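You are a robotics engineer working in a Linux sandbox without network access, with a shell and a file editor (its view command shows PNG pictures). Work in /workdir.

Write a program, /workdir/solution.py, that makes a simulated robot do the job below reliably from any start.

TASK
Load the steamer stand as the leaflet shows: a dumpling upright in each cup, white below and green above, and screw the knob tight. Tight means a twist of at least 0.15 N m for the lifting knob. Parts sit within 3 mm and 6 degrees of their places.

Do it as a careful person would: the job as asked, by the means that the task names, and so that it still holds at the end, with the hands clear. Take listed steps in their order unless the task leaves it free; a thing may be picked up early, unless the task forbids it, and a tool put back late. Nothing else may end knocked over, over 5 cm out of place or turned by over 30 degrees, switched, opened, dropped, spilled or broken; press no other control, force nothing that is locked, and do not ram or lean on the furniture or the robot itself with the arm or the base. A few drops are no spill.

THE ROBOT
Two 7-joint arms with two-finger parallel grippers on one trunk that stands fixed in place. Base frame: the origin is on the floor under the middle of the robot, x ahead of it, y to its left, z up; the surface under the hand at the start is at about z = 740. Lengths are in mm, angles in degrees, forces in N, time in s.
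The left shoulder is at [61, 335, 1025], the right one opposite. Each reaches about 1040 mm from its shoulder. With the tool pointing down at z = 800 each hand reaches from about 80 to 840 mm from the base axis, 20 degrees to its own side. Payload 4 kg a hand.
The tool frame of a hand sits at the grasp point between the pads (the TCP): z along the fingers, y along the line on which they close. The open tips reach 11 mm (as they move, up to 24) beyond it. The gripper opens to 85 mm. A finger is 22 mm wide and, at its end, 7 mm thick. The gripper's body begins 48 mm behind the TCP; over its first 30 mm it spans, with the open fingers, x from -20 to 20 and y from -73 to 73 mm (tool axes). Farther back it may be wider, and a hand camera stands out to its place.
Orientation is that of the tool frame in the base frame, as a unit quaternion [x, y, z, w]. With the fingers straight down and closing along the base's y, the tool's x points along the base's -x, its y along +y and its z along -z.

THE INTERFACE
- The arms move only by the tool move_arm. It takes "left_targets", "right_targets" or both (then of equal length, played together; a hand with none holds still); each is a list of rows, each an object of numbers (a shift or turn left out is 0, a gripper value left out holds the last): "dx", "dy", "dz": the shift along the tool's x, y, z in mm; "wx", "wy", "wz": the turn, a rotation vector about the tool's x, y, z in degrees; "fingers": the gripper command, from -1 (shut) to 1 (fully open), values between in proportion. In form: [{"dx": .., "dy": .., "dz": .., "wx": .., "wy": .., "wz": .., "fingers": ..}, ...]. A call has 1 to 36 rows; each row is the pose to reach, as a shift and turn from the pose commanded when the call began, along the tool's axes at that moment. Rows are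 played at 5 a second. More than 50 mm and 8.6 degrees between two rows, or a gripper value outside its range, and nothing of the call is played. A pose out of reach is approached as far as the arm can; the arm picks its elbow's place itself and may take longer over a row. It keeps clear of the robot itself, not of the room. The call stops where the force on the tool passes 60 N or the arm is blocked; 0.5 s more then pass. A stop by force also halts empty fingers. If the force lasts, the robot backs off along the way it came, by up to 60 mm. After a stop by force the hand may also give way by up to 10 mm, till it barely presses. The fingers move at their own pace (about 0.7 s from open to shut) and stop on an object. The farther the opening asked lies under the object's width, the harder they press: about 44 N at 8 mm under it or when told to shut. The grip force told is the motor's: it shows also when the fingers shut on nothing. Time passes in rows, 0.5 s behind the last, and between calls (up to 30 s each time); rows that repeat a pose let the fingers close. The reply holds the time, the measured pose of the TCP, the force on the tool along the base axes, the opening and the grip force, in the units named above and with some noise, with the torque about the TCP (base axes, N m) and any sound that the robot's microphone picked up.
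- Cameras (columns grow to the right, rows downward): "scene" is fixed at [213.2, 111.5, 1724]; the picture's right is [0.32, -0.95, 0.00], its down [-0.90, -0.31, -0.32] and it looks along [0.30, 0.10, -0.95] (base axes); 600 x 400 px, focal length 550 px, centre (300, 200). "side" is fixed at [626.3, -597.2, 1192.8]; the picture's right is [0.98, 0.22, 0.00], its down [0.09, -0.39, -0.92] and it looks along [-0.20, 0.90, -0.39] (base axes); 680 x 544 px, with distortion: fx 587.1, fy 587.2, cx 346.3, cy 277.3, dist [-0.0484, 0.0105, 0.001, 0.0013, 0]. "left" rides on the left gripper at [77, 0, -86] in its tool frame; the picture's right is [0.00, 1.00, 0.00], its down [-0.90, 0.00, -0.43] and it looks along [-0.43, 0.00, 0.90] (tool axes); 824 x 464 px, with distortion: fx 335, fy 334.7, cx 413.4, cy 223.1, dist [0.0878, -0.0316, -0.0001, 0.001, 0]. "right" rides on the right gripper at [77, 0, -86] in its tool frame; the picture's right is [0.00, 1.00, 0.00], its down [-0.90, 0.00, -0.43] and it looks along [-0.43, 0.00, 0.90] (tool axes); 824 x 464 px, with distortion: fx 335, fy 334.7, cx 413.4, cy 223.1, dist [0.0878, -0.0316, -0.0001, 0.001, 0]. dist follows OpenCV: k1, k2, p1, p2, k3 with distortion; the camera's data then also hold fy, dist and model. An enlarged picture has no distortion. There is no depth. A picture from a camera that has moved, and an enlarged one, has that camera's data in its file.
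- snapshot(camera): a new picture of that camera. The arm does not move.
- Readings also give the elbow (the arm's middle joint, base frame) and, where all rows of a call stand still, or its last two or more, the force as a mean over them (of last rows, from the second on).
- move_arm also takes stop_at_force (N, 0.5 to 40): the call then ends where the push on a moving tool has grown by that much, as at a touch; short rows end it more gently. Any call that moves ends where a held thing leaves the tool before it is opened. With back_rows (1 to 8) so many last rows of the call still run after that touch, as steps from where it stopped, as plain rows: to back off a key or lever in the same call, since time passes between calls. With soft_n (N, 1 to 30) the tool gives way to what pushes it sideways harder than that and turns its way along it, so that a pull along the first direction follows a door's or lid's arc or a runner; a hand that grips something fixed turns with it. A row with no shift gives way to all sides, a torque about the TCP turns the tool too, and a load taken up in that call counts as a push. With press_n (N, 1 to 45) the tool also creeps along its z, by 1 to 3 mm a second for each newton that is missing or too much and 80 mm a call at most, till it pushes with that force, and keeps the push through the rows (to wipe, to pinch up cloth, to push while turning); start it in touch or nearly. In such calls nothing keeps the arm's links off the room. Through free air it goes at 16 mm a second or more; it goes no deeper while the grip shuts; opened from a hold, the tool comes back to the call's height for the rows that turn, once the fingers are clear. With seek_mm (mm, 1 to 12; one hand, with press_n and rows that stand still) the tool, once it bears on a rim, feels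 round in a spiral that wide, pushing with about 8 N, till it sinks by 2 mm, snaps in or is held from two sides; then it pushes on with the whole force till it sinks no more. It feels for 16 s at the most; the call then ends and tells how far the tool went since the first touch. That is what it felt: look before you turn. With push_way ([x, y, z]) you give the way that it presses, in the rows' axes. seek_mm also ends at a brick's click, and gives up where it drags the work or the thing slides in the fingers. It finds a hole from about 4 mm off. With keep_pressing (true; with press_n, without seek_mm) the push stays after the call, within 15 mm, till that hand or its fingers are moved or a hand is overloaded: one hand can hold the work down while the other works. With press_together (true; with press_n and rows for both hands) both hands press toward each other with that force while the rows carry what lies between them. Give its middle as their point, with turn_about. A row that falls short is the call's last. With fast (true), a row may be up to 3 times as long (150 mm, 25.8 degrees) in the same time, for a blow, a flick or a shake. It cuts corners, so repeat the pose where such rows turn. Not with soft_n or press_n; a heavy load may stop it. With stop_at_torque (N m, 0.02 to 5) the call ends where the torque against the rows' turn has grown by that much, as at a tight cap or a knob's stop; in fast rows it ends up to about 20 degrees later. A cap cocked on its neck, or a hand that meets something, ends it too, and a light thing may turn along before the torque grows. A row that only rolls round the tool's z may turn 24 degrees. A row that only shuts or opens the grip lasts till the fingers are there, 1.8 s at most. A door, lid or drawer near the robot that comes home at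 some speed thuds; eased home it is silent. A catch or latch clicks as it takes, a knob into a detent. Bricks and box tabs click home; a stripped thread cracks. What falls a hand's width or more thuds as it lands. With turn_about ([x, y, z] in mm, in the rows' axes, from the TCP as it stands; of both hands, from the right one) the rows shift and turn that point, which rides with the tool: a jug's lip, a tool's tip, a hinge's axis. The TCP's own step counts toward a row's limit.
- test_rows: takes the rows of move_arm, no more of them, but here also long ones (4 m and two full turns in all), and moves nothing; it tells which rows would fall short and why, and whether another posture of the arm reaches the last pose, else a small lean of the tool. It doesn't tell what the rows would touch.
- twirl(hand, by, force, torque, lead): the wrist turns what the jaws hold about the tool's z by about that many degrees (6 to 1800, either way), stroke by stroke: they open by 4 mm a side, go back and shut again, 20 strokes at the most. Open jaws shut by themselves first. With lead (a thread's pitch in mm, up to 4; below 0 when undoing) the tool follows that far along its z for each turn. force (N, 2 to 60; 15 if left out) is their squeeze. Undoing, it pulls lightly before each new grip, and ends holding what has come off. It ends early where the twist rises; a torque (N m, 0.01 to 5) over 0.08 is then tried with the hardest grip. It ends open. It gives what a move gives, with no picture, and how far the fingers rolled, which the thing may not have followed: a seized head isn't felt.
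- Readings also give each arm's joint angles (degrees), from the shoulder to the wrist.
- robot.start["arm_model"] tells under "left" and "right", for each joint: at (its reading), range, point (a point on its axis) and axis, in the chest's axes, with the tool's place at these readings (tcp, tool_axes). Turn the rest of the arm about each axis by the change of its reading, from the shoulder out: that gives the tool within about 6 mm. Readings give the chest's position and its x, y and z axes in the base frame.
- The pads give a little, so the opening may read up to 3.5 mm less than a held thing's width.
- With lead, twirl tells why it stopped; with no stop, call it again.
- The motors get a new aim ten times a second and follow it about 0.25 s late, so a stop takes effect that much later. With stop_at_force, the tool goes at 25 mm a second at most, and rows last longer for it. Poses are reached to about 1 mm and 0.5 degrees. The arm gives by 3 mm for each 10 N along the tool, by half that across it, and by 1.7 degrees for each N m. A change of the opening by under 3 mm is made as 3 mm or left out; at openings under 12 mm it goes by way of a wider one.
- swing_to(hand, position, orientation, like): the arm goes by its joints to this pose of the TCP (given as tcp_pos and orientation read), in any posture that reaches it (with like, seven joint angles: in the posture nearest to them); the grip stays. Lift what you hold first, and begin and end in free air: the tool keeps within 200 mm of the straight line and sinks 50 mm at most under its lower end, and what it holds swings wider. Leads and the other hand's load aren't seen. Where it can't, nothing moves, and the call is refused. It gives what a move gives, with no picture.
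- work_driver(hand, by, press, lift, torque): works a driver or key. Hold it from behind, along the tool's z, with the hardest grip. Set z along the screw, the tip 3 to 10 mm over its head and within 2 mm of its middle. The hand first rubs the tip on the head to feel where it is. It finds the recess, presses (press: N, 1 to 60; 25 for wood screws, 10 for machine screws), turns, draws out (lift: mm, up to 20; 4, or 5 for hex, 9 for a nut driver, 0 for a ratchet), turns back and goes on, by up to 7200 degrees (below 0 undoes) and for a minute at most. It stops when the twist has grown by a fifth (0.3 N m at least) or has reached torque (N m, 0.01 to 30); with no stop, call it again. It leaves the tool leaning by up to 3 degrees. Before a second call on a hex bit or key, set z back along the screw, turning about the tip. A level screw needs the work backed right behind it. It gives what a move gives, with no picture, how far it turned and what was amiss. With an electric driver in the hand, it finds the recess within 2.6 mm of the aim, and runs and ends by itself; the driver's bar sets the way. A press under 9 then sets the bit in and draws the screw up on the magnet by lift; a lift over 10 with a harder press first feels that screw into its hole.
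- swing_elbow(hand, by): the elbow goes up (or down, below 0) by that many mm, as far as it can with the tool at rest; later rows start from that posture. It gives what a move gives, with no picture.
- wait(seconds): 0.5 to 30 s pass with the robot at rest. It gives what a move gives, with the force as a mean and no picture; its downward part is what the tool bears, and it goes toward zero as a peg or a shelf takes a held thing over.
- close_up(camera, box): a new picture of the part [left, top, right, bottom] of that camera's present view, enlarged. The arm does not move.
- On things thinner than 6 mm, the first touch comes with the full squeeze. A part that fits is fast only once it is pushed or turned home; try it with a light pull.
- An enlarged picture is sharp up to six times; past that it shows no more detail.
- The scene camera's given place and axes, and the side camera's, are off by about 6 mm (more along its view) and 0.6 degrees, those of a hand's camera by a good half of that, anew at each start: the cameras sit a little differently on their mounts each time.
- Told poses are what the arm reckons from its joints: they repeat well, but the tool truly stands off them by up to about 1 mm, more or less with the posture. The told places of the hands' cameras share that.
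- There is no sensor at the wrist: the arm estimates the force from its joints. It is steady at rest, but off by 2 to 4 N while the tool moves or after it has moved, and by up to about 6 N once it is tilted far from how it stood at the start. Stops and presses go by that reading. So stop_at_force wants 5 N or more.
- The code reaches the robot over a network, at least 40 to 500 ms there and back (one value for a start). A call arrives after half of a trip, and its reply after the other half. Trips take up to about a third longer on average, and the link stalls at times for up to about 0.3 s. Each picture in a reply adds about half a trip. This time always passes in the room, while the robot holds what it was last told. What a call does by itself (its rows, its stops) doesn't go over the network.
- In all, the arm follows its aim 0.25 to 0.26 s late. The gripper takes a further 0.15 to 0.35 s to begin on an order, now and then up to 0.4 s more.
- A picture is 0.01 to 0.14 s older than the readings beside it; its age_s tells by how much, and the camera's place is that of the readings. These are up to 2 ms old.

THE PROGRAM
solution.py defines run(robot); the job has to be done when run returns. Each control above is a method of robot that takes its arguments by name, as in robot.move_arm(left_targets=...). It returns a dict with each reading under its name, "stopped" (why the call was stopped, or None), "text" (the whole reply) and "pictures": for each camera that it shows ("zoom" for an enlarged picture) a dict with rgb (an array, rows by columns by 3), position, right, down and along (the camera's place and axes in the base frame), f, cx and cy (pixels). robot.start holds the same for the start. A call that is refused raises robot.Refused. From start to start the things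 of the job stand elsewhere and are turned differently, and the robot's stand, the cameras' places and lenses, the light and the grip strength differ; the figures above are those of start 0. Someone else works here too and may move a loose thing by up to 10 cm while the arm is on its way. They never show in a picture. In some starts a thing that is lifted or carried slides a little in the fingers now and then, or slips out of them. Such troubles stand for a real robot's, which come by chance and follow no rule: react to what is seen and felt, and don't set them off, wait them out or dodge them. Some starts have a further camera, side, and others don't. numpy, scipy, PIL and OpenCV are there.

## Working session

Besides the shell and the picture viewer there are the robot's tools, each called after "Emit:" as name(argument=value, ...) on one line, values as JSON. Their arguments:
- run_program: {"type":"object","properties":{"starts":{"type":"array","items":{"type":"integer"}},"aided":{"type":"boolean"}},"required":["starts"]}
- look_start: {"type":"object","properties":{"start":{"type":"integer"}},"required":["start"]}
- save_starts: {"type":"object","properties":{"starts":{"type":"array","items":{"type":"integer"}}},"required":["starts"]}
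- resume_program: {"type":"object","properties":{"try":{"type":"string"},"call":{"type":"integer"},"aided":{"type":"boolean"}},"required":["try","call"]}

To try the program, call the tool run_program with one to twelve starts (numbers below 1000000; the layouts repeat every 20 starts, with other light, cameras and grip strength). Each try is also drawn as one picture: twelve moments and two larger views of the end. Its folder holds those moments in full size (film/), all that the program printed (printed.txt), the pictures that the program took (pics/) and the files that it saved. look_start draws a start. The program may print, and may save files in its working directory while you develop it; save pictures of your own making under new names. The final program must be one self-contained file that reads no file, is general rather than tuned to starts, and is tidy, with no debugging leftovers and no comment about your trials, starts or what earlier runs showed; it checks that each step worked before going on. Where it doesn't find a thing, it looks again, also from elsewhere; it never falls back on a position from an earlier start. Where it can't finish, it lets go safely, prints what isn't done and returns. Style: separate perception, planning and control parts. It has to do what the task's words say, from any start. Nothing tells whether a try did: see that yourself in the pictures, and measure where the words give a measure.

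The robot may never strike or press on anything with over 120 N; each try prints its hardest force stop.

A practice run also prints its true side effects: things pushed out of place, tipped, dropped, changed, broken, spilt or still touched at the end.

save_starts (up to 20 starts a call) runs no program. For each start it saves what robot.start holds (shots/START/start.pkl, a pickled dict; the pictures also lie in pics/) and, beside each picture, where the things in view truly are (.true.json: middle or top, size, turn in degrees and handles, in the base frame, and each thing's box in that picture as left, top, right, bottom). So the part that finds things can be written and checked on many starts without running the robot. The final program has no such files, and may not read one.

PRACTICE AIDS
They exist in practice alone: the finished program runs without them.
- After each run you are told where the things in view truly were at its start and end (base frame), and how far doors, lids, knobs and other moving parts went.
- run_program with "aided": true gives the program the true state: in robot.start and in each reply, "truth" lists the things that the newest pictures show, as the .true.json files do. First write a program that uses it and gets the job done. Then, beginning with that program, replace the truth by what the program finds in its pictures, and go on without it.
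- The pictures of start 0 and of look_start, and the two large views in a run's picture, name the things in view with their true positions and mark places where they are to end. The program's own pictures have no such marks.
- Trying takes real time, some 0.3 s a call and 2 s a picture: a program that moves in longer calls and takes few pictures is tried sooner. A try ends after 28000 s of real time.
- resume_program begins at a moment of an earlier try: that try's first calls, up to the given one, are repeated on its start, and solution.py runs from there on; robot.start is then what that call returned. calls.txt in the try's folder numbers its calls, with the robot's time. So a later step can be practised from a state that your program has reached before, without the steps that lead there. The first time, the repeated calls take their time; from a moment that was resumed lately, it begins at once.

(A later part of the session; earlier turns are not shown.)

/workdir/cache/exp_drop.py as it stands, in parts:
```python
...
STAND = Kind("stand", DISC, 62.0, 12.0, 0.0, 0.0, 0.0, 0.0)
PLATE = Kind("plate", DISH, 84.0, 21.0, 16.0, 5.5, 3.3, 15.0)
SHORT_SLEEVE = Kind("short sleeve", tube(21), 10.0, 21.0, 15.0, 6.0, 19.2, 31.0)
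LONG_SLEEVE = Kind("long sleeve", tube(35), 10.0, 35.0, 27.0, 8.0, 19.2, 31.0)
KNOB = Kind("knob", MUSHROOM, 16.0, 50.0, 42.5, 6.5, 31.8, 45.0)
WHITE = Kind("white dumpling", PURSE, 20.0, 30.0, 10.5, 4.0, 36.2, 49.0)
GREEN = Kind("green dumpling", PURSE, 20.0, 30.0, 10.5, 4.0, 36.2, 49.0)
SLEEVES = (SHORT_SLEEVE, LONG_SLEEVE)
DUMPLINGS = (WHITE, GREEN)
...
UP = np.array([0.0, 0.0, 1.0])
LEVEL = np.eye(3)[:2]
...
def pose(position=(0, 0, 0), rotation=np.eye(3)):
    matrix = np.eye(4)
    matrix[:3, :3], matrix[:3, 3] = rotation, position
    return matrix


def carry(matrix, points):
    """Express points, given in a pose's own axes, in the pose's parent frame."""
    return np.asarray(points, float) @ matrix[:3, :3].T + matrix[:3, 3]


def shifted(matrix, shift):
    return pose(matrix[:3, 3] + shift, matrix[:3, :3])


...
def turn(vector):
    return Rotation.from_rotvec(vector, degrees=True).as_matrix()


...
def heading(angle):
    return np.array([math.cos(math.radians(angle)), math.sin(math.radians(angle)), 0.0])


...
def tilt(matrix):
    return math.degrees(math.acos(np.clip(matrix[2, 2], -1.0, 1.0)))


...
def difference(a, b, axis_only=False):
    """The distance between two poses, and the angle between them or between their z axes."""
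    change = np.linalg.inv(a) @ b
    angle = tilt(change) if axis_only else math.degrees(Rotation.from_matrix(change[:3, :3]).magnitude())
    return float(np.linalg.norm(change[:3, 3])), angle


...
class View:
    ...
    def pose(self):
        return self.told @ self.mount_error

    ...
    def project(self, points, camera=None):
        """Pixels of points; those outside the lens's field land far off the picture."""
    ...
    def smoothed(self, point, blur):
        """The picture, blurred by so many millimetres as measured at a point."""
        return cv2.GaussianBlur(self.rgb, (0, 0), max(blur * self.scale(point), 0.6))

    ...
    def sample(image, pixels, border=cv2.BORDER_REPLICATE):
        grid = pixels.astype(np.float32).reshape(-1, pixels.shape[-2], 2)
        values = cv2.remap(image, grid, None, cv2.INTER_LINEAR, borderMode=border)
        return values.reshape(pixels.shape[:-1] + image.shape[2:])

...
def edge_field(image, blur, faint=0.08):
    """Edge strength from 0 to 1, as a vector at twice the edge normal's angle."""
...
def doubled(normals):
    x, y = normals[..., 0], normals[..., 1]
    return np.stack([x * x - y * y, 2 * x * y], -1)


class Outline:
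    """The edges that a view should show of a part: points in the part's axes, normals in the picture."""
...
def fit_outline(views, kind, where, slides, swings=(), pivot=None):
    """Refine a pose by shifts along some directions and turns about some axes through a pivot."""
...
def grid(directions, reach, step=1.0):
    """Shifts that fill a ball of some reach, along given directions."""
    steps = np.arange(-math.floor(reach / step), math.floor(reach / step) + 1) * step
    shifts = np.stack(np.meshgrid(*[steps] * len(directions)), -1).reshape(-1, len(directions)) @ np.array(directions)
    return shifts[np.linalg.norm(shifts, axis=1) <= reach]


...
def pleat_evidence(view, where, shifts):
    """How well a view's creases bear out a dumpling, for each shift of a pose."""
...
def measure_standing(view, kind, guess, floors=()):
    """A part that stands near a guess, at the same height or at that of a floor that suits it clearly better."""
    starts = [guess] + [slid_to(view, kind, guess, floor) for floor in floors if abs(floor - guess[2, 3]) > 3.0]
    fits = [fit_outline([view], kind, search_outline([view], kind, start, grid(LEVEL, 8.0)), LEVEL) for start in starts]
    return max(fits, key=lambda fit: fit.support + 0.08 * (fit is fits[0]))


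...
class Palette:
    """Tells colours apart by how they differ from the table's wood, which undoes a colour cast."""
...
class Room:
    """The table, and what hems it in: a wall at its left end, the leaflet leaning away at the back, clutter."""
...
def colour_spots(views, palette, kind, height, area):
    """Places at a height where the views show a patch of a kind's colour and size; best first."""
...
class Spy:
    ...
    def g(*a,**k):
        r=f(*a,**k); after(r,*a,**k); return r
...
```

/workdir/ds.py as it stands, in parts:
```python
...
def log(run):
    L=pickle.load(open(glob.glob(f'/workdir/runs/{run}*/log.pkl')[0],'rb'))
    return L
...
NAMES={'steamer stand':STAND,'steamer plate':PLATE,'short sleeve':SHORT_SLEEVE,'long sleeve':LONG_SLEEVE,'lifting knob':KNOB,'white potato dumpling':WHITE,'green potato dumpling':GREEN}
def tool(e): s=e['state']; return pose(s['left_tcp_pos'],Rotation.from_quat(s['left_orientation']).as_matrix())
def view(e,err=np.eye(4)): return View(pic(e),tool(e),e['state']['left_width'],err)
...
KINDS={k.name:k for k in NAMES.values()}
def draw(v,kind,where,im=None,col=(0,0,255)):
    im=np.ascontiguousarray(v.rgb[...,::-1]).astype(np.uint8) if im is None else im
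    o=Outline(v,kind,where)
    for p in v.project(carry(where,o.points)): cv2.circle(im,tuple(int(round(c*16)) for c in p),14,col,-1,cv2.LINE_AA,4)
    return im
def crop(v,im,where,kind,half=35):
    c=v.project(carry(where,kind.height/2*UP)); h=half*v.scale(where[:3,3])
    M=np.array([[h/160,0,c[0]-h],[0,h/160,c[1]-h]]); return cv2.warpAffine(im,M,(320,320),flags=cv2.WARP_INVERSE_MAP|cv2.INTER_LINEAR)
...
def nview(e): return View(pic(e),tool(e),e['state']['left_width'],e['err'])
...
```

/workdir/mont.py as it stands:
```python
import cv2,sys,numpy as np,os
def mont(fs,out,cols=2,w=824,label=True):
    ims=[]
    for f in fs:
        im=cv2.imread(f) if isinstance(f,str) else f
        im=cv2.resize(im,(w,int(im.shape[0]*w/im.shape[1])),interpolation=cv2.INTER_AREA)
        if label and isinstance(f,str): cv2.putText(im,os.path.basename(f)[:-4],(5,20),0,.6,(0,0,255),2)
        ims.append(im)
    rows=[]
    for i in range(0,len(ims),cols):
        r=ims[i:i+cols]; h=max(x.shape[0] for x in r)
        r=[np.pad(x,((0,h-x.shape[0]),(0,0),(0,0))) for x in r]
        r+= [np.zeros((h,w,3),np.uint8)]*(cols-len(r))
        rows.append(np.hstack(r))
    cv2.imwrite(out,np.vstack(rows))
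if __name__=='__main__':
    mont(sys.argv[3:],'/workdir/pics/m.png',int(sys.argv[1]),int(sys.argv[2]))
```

```bash
cd /workdir && cat > src/b3b_fallen.py <<'E'


# ----- Parts in any attitude, from several sides ------------------------------

def attitudes(kind):
    """Rotations that lean a part's axis every way, finely enough for its length."""
    step = 22.5 if kind in DUMPLINGS else 15.0
    return [turn(way * UP) @ turn((0.0, lean, 0.0))
            for lean in np.arange(0.0, 91.0 if kind in SLEEVES else 181.0, step)
            for way in np.linspace(0, 360, max(round(360 * math.sin(math.radians(lean)) / step), 1), endpoint=False)]


def centred(kind, middle, rotation):
    return pose(middle, rotation) @ pose(-kind.height / 2 * UP)


def sweep_outlines(view, kind, poses, shifts):
    """Rough edge evidence in a view for each of some poses about one middle, and for each shift of them."""
    middle = carry(poses[0], kind.height / 2 * UP)
    scale, centre = view.scale(middle), view.project(middle)
    shrink = min(1.2 / scale, 1.0)
    field = edge_field(view.smoothed(middle, 0.8), 0.8 * scale) * view.free[..., None]
    field = cv2.resize(field, None, fx=shrink, fy=shrink, interpolation=cv2.INTER_AREA)
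    spots = (view.project(middle + shifts)[None] + 0.5) * shrink - 0.5
    for where in poses:
        outline = Outline(view, kind, where)
        cells = np.round((view.project(carry(where, outline.points)) - centre) * shrink).astype(int)
        half = np.abs(cells).max()
        kernel = np.zeros((2 * half + 1, 2 * half + 1, 2), np.float32)
        np.add.at(kernel, (cells[:, 1] + half, cells[:, 0] + half), doubled(outline.normals) / len(cells))
        match = sum(cv2.filter2D(field[..., n], -1, kernel[..., n], borderType=cv2.BORDER_CONSTANT) for n in (0, 1))
        yield view.sample(match, spots, cv2.BORDER_CONSTANT)[0]


def fit_freely(views, kind, where):
    for _ in range(2):
        fit = fit_outline(views, kind, where, np.eye(3), where[:3, :2].T)
        where = fit.pose
    return fit


def search_fallen(views, kind, middles, count=8):
    """Fits of a part that has its middle near one of some points and may lean any way."""
    centre = middles.mean(0)
    poses = [centred(kind, centre, rotation) for rotation in attitudes(kind)]
    options = []
    for where, *evidence in zip(poses, *[sweep_outlines(view, kind, poses, middles - centre) for view in views]):
        total = np.sum(evidence, axis=0)
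        options.append((total.max(), shifted(where, middles[np.argmax(total)] - centre)))
    return [fit_freely(views, kind, where) for _, where in sorted(options, key=lambda option: -option[0])[:count]]
E
cat > t31.py <<'E'
from ds import *
from mont import mont
import re,time,sys
def cases(r):
    L=log(r); txt=open(f'runs/{r}/printed.txt').read().split('\n'); out=[]
    ly=[re.match(r'LYING (\d+) (.*) \[(.*)\] (\d+)',l) for l in txt]; ly=[m for m in ly if m]
    for i,m in enumerate(ly):
        n=int(m[1]); n2=int(ly[i+1][1]) if i+1<len(ly) else n+12
        E=[e for e in L if n<e['call']<=n2 and e['tag'].startswith('review')][:3]
        c=np.array(eval(m[3]))
        if c[2]<860 and E: out.append((r,n,NAMES[m[2]].name,c,int(m[4]),E))
    return out
def one(case):
    r,n,kn,c,tl,E=case; k=KINDS[kn]; V=[nview(e) for e in E]; t0=time.time()
    rng=np.random.default_rng(n); mid=c+np.r_[rng.uniform(-10,10,2),rng.uniform(-5,5)]
    M=(grid(LEVEL,22.,1.5)[:,None]+np.arange(-12,13,2)[:,None]*UP).reshape(-1,3)+mid
    F=search_fallen(V,k,M); sc=[f.support+(0.5*np.mean([pleat_evidence(v,f.pose,np.zeros((1,3)))[0] for v in V]) if k in DUMPLINGS else 0) for f in F]
    f=F[int(np.argmax(sc))]
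    others=[s for s,g in zip(sc,F) if difference(g.pose,f.pose,True)[1]>25 and (k not in SLEEVES or difference(g.pose,f.pose,True)[1]<155)]
    s=f"{r[9:]}:{n} {kn[:7]} v{len(V)} s={f.support:.2f} tot={max(sc):.2f} 2nd={max(others+[0]):.2f} rank {np.argmax(sc)} err {np.round(carry(f.pose,k.height/2*UP)-c,1)} tilt {tilt(f.pose):.0f}/{tl} {time.time()-t0:.0f}s"
    im=crop(V[0],draw(V[0],k,f.pose),pose(c-k.height/2*UP),k,45); cv2.putText(im,f"{r[9:]}:{n}",(4,24),0,.9,(0,0,255),2)
    return s,im
if __name__=='__main__':
    cv2.setNumThreads(1)
    from multiprocessing import Pool
    C=sum([cases('026_start%d'%s) for s in range(12,20)],[])
    with Pool(2) as p: R=p.map(one,C)
    print('\n'.join(r[0] for r in R)); mont([r[1] for r in R],'pics/m.png',9,175)
E
time python t31.py
```

```text
12:153 short s v3 s=0.70 tot=0.70 2nd=0.00 rank 4 err [0.2 0.5 0.6] tilt 0/0 3s
12:159 white d v3 s=0.74 tot=0.75 2nd=0.54 rank 0 err [-0.1 -0.5  0.7] tilt 128/126 4s
12:167 long sl v3 s=0.67 tot=0.67 2nd=0.45 rank 3 err [-0.1 -0.3 -0. ] tilt 74/75 4s
12:174 knob v3 s=0.74 tot=0.74 2nd=0.36 rank 3 err [ 0.   0.2 -0.3] tilt 79/79 5s
12:181 green d v2 s=0.80 tot=0.93 2nd=0.79 rank 1 err [0.1 0.2 0.2] tilt 2/0 3s
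13:162 short s v3 s=0.74 tot=0.74 2nd=0.00 rank 2 err [-0.4  0.9  0.8] tilt 0/0 3s
13:168 white d v3 s=0.64 tot=0.64 2nd=0.57 rank 3 err [ 0.1 -0.   0.4] tilt 136/137 3s
13:181 long sl v3 s=0.65 tot=0.65 2nd=0.38 rank 1 err [-0.4  0.6  0.8] tilt 90/90 4s
13:187 green d v3 s=0.75 tot=0.75 2nd=0.60 rank 0 err [0.  0.5 1. ] tilt 139/137 4s
13:193 green d v3 s=0.61 tot=0.61 2nd=0.59 rank 0 err [-0.   0.1  0.4] tilt 139/137 4s
13:200 knob v3 s=0.77 tot=0.77 2nd=0.51 rank 0 err [0.3 0.1 0.3] tilt 0/0 5s
13:207 white d v3 s=0.84 tot=0.97 2nd=0.00 rank 6 err [0.4 0.  0.8] tilt 1/0 4s
14:160 short s v3 s=0.61 tot=0.61 2nd=0.42 rank 2 err [ 0.3 -0.9 -0.1] tilt 90/90 3s
14:166 white d v3 s=0.74 tot=0.84 2nd=0.00 rank 2 err [ 0.7 -1.6 -0.8] tilt 0/0 4s
14:173 long sl v3 s=0.44 tot=0.44 2nd=0.39 rank 0 err [-25.1  -7.7   2.9] tilt 75/90 4s
14:179 green d v3 s=0.76 tot=0.88 2nd=0.54 rank 3 err [-1.5 -1.2 -0.7] tilt 1/0 4s
14:191 long sl v3 s=0.62 tot=0.62 2nd=0.40 rank 1 err [-0.7 -0.5 -1. ] tilt 90/90 4s
14:197 knob v3 s=0.67 tot=0.67 2nd=0.49 rank 1 err [-0.1 -0.3 -1.6] tilt 94/92 5s
15:231 short s v3 s=0.27 tot=0.27 2nd=0.27 rank 7 err [10.  -9.6  8.9] tilt 77/0 3s
15:237 white d v3 s=0.58 tot=0.67 2nd=0.45 rank 1 err [ 0.4 -0.5  0.1] tilt 10/7 4s
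15:243 white d v3 s=0.66 tot=0.76 2nd=0.43 rank 4 err [0.2 0.1 0.8] tilt 43/49 4s
15:249 white d v3 s=0.61 tot=0.70 2nd=0.00 rank 6 err [ 0.3 -0.6  0. ] tilt 10/7 4s
15:255 white d v3 s=0.66 tot=0.76 2nd=0.49 rank 1 err [ 18.  -16.1  18.3] tilt 42/7 4s
15:261 long sl v3 s=0.72 tot=0.72 2nd=0.37 rank 5 err [-0.4  0.1 -0.4] tilt 89/91 3s
15:267 green d v3 s=0.78 tot=0.87 2nd=0.00 rank 1 err [0.4 0.  0.5] tilt 3/0 4s
15:279 knob v3 s=0.63 tot=0.63 2nd=0.39 rank 1 err [ 0.7 -0.1 -0.2] tilt 80/79 6s
16:161 short s v3 s=0.67 tot=0.67 2nd=0.42 rank 1 err [ 0.4 -0.5 -0.1] tilt 90/90 3s
16:173 green d v3 s=0.70 tot=0.70 2nd=0.52 rank 1 err [ 1.2 -0.2 -0.8] tilt 142/138 4s
16:179 knob v3 s=0.76 tot=0.76 2nd=0.51 rank 4 err [ 0.1 -0.1  0.5] tilt 23/23 5s
16:185 green d v3 s=0.80 tot=0.92 2nd=0.79 rank 4 err [-0.   0.2  0.1] tilt 1/0 4s
17:235 white d v3 s=0.64 tot=0.64 2nd=0.57 rank 0 err [-0.1 -0.   0.1] tilt 140/139 4s
17:241 white d v3 s=0.61 tot=0.65 2nd=0.61 rank 3 err [-0.5 -0.6  0.3] tilt 8/0 4s
17:247 white d v3 s=0.59 tot=0.59 2nd=0.55 rank 2 err [  0.2   0.3 -11.2] tilt 179/0 4s
17:253 long sl v3 s=0.41 tot=0.41 2nd=0.30 rank 0 err [ 0.9 -0.6 -1.7] tilt 90/90 3s
17:259 green d v3 s=0.63 tot=0.66 2nd=0.54 rank 3 err [-0.3  0.1  0.8] tilt 106/106 4s
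17:265 green d v3 s=0.65 tot=0.74 2nd=0.58 rank 2 err [-0.8  0.2  0.8] tilt 85/90 4s
18:163 long sl v3 s=0.72 tot=0.72 2nd=0.39 rank 3 err [ 0.2 -0.1  0.9] tilt 0/0 3s
18:169 green d v3 s=0.73 tot=0.83 2nd=0.71 rank 7 err [-0.2 -0.1  0.3] tilt 1/0 4s
18:176 green d v2 s=0.68 tot=0.69 2nd=0.56 rank 6 err [ 0.4 -0.4 -1.1] tilt 136/130 3s
18:182 short s v3 s=0.62 tot=0.62 2nd=0.40 rank 5 err [-0.6  0.2  0.1] tilt 86/94 3s
19:217 white d v3 s=0.76 tot=0.76 2nd=0.60 rank 0 err [-0.  -0.4 -0.2] tilt 140/138 4s
19:223 white d v3 s=0.55 tot=0.58 2nd=0.54 rank 2 err [0.7 0.1 0.1] tilt 3/7 4s
19:229 white d v3 s=0.57 tot=0.66 2nd=0.56 rank 2 err [-0.6 -0.5 -0.4] tilt 9/7 4s
19:235 long sl v3 s=0.71 tot=0.71 2nd=0.42 rank 1 err [-0.3 -0.1  0. ] tilt 7/7 3s
19:247 green d v3 s=0.67 tot=0.67 2nd=0.59 rank 4 err [ 0.1 -0.2 -0.4] tilt 124/123 4s
19:253 knob v3 s=0.74 tot=0.74 2nd=0.53 rank 0 err [ 0.3 -0.7  0.6] tilt 39/39 5s
real	1m30.848s
user	2m49.549s
sys	0m3.199s
```

View /workdir/pics/m.png

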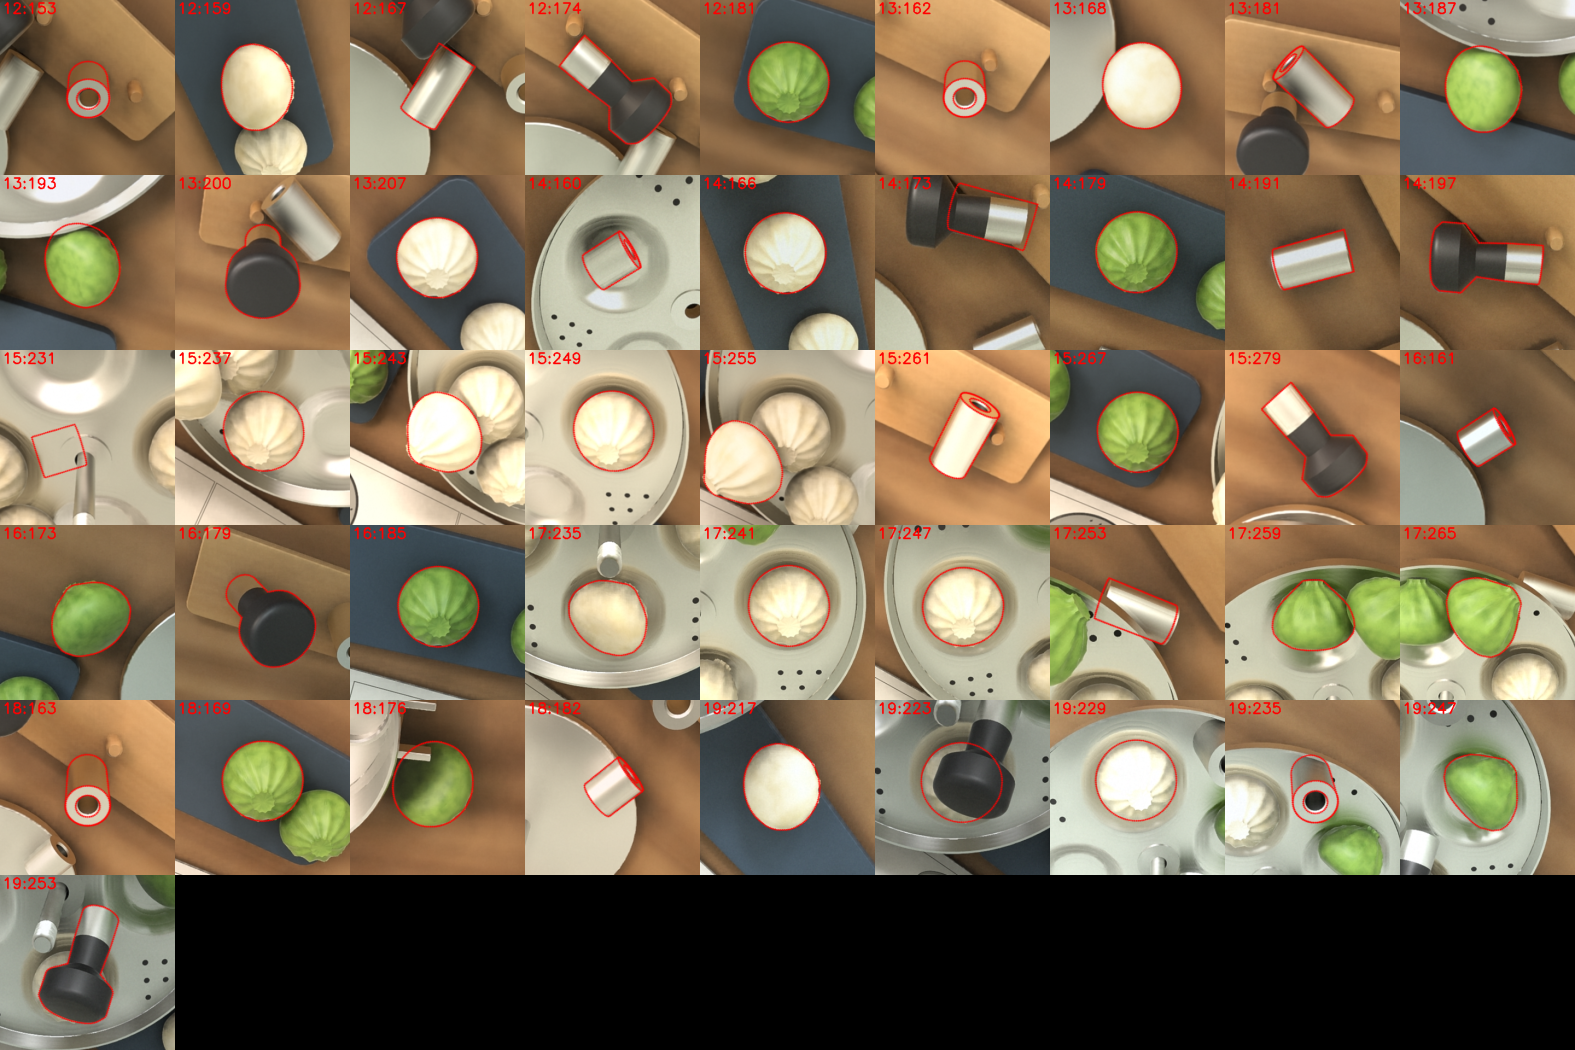

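```bash
cd /workdir && cat > t32.py <<'E'
from ds import *
import re
Z=np.zeros((1,3))
def sc(v,k,g):
    f=measure_standing(v,k,g,[740.,748.]); return f.support,(pleat_evidence(v,f.pose,grid(LEVEL,1.0,0.5)).max() if k in DUMPLINGS else 0)
def one(r):
    L=log(r); out=[]
    for e in L:
        T=tool(e)
        if e['tag'].startswith('sight<locate') and e['kind']!='plate' and T[2,3]>840 or e['tag'].startswith('_exp') and e['pic']['f']>400:
            v=nview(e); c=[t for t in e['truth'] if NAMES.get(t['name']) not in (None,PLATE,STAND) and t['centre'][2]>700]
            if not c: continue
            t=min(c,key=lambda t:np.linalg.norm(v.project(np.array(t['centre']))-[412,232])); k=NAMES[t['name']]
            g=pose([*t['centre'][:2],748 if t['centre'][2]-k.height/2>744 else 740])
            out.append((r,e['call'],k.name[:2],t['tilt'],*np.round(sc(v,k,g),2)))
    return out
if __name__=='__main__':
    from multiprocessing import Pool
    cv2.setNumThreads(1)
    with Pool(2) as p: O=sum(p.map(one,['025_start%d'%s for s in (1,2,3,4,6,7,8,11)]+['026_start%d'%s for s in range(12,20)]),[])
    for k in('sh','lo','kn','wh','gr'):
        a=np.array([o[4:] for o in O if o[2]==k and o[3]<4]); print(k,'upright',len(a),'low',np.sort(a,0)[:4].T.tolist(),'med',np.median(a,0))
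        print('    tipped',[(o[3],float(o[4]),float(o[5])) for o in O if o[2]==k and o[3]>=4])
E
time python t32.py
```

```text
sh upright 16 low [[0.6, 0.64, 0.64, 0.66], [0.0, 0.0, 0.0, 0.0]] med [0.685 0.   ]
    tipped [(90, 0.4, 0.0), (90, 0.42, 0.0), (33, 0.47, 0.0), (33, 0.5, 0.0), (90, 0.45, 0.0), (90, 0.0, 0.0)]
lo upright 16 low [[0.62, 0.68, 0.68, 0.68], [0.0, 0.0, 0.0, 0.0]] med [0.7 0. ]
    tipped [(90, 0.37, 0.0), (90, 0.39, 0.0), (90, 0.37, 0.0), (90, 0.39, 0.0), (90, 0.37, 0.0), (90, 0.39, 0.0), (90, 0.36, 0.0), (90, 0.35, 0.0), (90, 0.34, 0.0), (90, 0.36, 0.0), (72, 0.41, 0.0), (72, 0.39, 0.0), (90, 0.0, 0.0), (7, 0.25, 0.0)]
kn upright 18 low [[0.62, 0.67, 0.77, 0.77], [0.0, 0.0, 0.0, 0.0]] med [0.8 0. ]
    tipped [(96, 0.42, 0.0), (96, 0.4, 0.0), (79, 0.46, 0.0), (79, 0.38, 0.0), (80, 0.39, 0.0), (80, 0.38, 0.0), (79, 0.41, 0.0), (79, 0.38, 0.0), (79, 0.47, 0.0), (92, 0.32, 0.0), (79, 0.32, 0.0), (23, 0.42, 0.0)]
wh upright 47 low [[0.83, 0.84, 0.86, 0.86], [0.14, 0.17, 0.18, 0.2]] med [0.87 0.24]
    tipped [(138, 0.44, 0.03), (138, 0.46, 0.02), (38, 0.55, -0.0), (38, 0.52, -0.04), (126, 0.46, -0.04), (126, 0.5, -0.03), (124, 0.45, -0.06), (124, 0.51, -0.08), (123, 0.42, 0.04), (123, 0.48, 0.04), (137, 0.47, -0.02)]
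gr upright 42 low [[0.0, 0.14, 0.81, 0.81], [-0.0, -0.0, 0.19, 0.2]] med [0.84  0.235]
    tipped [(138, 0.56, -0.04), (138, 0.47, 0.01), (137, 0.45, 0.02), (137, 0.43, 0.05), (138, 0.55, -0.0), (138, 0.55, 0.0), (138, 0.49, -0.08), (138, 0.51, -0.09), (138, 0.45, -0.01), (138, 0.41, -0.01), (138, 0.47, 0.0), (138, 0.47, -0.02), (125, 0.51, -0.01), (125, 0.5, 0.0)]
real	0m17.008s
user	0m28.201s
sys	0m2.368s
```

```bash
cd /workdir && cat > t33.py <<'E'
from ds import *
def one(r):
    L=log(r); S=[e for e in L if 'scan' in e['tag']]; first=[e for e in S if 'survey' in e['tag']]
    later=[e for e in S if 'survey' not in e['tag']][:len(first)]
    err=later[0]['err']; V0=[view(e,err) for e in first]; pal=Palette(V0[0]); room=Room(V0,pal); V=[nview(e) for e in later]
    T={}
    for e in later: T.update({(t['name'],tuple(t['centre'])):t for t in e['truth'] if t['name'] in NAMES})
    out=[]
    for k in (SHORT_SLEEVE,LONG_SLEEVE,KNOB,WHITE,GREEN):
        sp=colour_spots(V,pal,k,740+14,room.area)
        for t in T.values():
            if NAMES[t['name']] is k and t['tilt']>10 and t['centre'][2]>700:
                d=np.linalg.norm(sp-t['centre'][:2],axis=1) if len(sp) else np.array([999.])
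                out.append(f"{k.name[:2]} z{t['centre'][2]:.0f} t{t['tilt']} d{d.min():.0f} rank {d.argmin()}/{len(sp)}")
    return r+': '+'; '.join(out)
if __name__=='__main__':
    from multiprocessing import Pool
    cv2.setNumThreads(1)
    with Pool(2) as p: print('\n'.join(p.map(one,['025_start%d'%s for s in (1,2,3,4,6,7,11)]+['026_start%d'%s for s in range(12,20)])))
E
time python t33.py
```

```text
025_start1: sh z750 t90 d1 rank 0/16; lo z750 t90 d6 rank 2/16; gr z755 t138 d3 rank 0/8
025_start2: lo z750 t90 d8 rank 0/16; wh z755 t138 d3 rank 2/16; wh z760 t38 d5 rank 3/16; gr z762 t137 d5 rank 2/11; gr z755 t138 d2 rank 1/11; gr z755 t138 d3 rank 3/11
025_start3: lo z750 t90 d10 rank 1/16; kn z757 t96 d11 rank 0/7; wh z755 t126 d2 rank 3/16
025_start4: lo z750 t90 d7 rank 2/16; kn z753 t79 d12 rank 0/12
025_start6: sh z757 t33 d264 rank 13/16; lo z750 t90 d267 rank 13/16; wh z755 t124 d5 rank 3/16; wh z755 t123 d4 rank 0/16; gr z755 t138 d3 rank 3/8
025_start7: kn z753 t80 d12 rank 0/4; gr z755 t138 d1 rank 1/8; gr z756 t125 d5 rank 3/8
025_start11: lo z755 t72 d8 rank 10/16; kn z761 t79 d20 rank 0/10
026_start12: lo z754 t75 d9 rank 9/16; kn z762 t79 d16 rank 0/15; wh z763 t126 d7 rank 3/16
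026_start13: lo z758 t90 d95 rank 2/16; wh z754 t137 d5 rank 3/16; gr z754 t137 d1 rank 4/16; gr z754 t137 d1 rank 5/16
026_start14: sh z752 t90 d118 rank 0/16; lo z750 t90 d9 rank 2/16; kn z757 t92 d15 rank 0/16
026_start15: lo z758 t91 d3 rank 8/16; kn z754 t79 d10 rank 0/16; wh z802 t49 d14 rank 12/16
026_start16: sh z750 t90 d1 rank 0/16; kn z777 t23 d27 rank 0/16; gr z755 t138 d4 rank 2/7
026_start17: lo z750 t90 d6 rank 10/16; wh z790 t139 d99 rank 8/16; gr z792 t106 d7 rank 2/8; gr z801 t90 d14 rank 3/8
026_start18: sh z759 t94 d90 rank 7/16; gr z755 t130 d3 rank 1/8
026_start19: kn z808 t39 d28 rank 0/16; wh z763 t138 d4 rank 1/16; gr z786 t123 d1 rank 3/9
real	0m7.252s
user	0m11.733s
sys	0m1.319s
```

```bash
cd /workdir && python - <<'E'
p='src/b3b_fallen.py'; s=open(p).read()
a=s.index('def fit_freely')
s=s[:a]+'''def fit_freely(views, kind, where):
    """A pose refined in all ways; the pleats of a dumpling add to its support."""
    for _ in range(2):
        fit = fit_outline(views, kind, where, np.eye(3), where[:3, :2].T)
        where = fit.pose
    if kind in DUMPLINGS:
        fit.support += np.mean([pleat_evidence(view, where, np.zeros((1, 3))) for view in views])
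    return fit


def search_fallen(views, kind, centre, shifts):
    """The best fit of a part that may lean any way, with its middle near a centre plus one of some shifts."""
    poses, options = [centred(kind, centre, rotation) for rotation in attitudes(kind)], []
    for where, *evidence in zip(poses, *[sweep_outlines(view, kind, poses, shifts) for view in views]):
        total = np.sum(evidence, axis=0)
        options.append((total.max(), shifted(where, shifts[np.argmax(total)])))
    likely = options[:1] + sorted(options[1:], key=lambda option: -option[0])[:10]
    return max((fit_freely(views, kind, where) for _, where in likely), key=lambda fit: fit.support)
'''
open(p,'w').write(s)
E
cat > t34.py <<'E'
from t31 import *
R=float(sys.argv[1]); DZ=float(sys.argv[2])
def one(case):
    r,n,kn,c,tl,E=case; k=KINDS[kn]; V=[nview(e) for e in E]; t0=time.time()
    rng=np.random.default_rng(n); mid=c+heading(rng.uniform(0,360))*(R-3)+UP*rng.choice([-1,1])*(DZ-4)
    S=(grid(LEVEL,R,1.5)[:,None]+np.arange(-DZ,DZ+1,2)[:,None]*UP).reshape(-1,3)
    T={(t['name'],tuple(t['centre'])):t for e in E for t in e['truth'] if NAMES.get(t['name']) not in (None,PLATE,STAND)}
    for t in T.values():
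        if np.linalg.norm(c-t['centre'])>3: S=S[np.linalg.norm(S+mid-t['centre'],axis=1)>0.7*(k.radius+NAMES[t['name']].radius)]
    f=search_fallen(V,k,mid,S); e=np.linalg.norm(carry(f.pose,k.height/2*UP)-c); ok=e<3 and abs(tilt(f.pose)-tl)<12
    S2=S[np.linalg.norm(S+mid-c,axis=1)>1.4*k.radius+4]; g=search_fallen(V,k,mid,S2); e2=np.linalg.norm(carry(g.pose,k.height/2*UP)-c)
    return f"{r[9:]}:{n} {kn[:2]} {f.support:.2f}"+('' if ok else f" BAD e{e:.0f} t{tilt(f.pose):.0f}/{tl}")+f" (false {g.support:.2f} at {e2:.0f})"
if __name__=='__main__':
    cv2.setNumThreads(1)
    from multiprocessing import Pool
    C=[c for s in range(12,20) for c in cases('026_start%d'%s) if (s,c[1]) not in((14,173),(15,231))]
    with Pool(2) as p: print('; '.join(p.map(one,C)))
E
time python t34.py 35 16
```

```text
12:153 sh 0.70 (false 0.34 at 18); 12:159 wh 0.75 (false 0.33 at 45); 12:167 lo 0.68 (false 0.33 at 18); 12:174 kn 0.74 (false 0.36 at 32); 12:181 gr 1.05 (false 0.35 at 33); 13:162 sh 0.74 (false 0.40 at 15); 13:168 wh 0.65 (false 0.31 at 30); 13:181 lo 0.65 (false 0.34 at 41); 13:187 gr 0.75 (false 0.42 at 51); 13:193 gr 0.65 BAD e6 t43/137 (false 0.37 at 47); 13:200 kn 0.77 (false 0.37 at 35); 13:207 wh 1.09 (false 0.39 at 70); 14:160 sh 0.61 (false 0.39 at 48); 14:166 wh 0.93 (false 0.44 at 71); 14:179 gr 0.98 (false 0.37 at 41); 14:191 lo 0.62 (false 0.39 at 19); 14:197 kn 0.67 (false 0.37 at 31); 15:237 wh 0.77 (false 0.37 at 46); 15:243 wh 0.85 (false 0.36 at 49); 15:249 wh 0.78 (false 0.37 at 54); 15:255 wh 0.46 BAD e7 t18/7 (false 0.38 at 62); 15:261 lo 0.71 (false 0.33 at 20); 15:267 gr 0.97 (false 0.48 at 37); 15:279 kn 0.63 (false 0.34 at 30); 16:161 sh 0.67 (false 0.42 at 18); 16:173 gr 0.71 (false 0.38 at 52); 16:179 kn 0.76 (false 0.32 at 28); 16:185 gr 1.05 (false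 0.45 at 44); 17:235 wh 0.64 (false 0.42 at 49); 17:241 wh 0.69 (false 0.38 at 36); 17:247 wh 0.67 (false 0.43 at 51); 17:253 lo 0.37 BAD e5 t78/90 (false 0.36 at 50); 17:259 gr 0.68 (false 0.39 at 35); 17:265 gr 0.83 (false 0.48 at 42); 18:163 lo 0.72 (false 0.33 at 21); 18:169 gr 0.94 (false 0.45 at 31); 18:176 gr 0.70 (false 0.35 at 53); 18:182 sh 0.62 (false 0.34 at 28); 19:217 wh 0.62 BAD e11 t42/138 (false 0.37 at 48); 19:223 wh 0.63 (false 0.39 at 40); 19:229 wh 0.49 BAD e15 t43/7 (false 0.44 at 39); 19:235 lo 0.71 (false 0.36 at 17); 19:247 gr 0.62 (false 0.42 at 35); 19:253 kn 0.74 (false 0.39 at 66)
real	3m44.406s
user	6m37.190s
sys	0m8.474s
```

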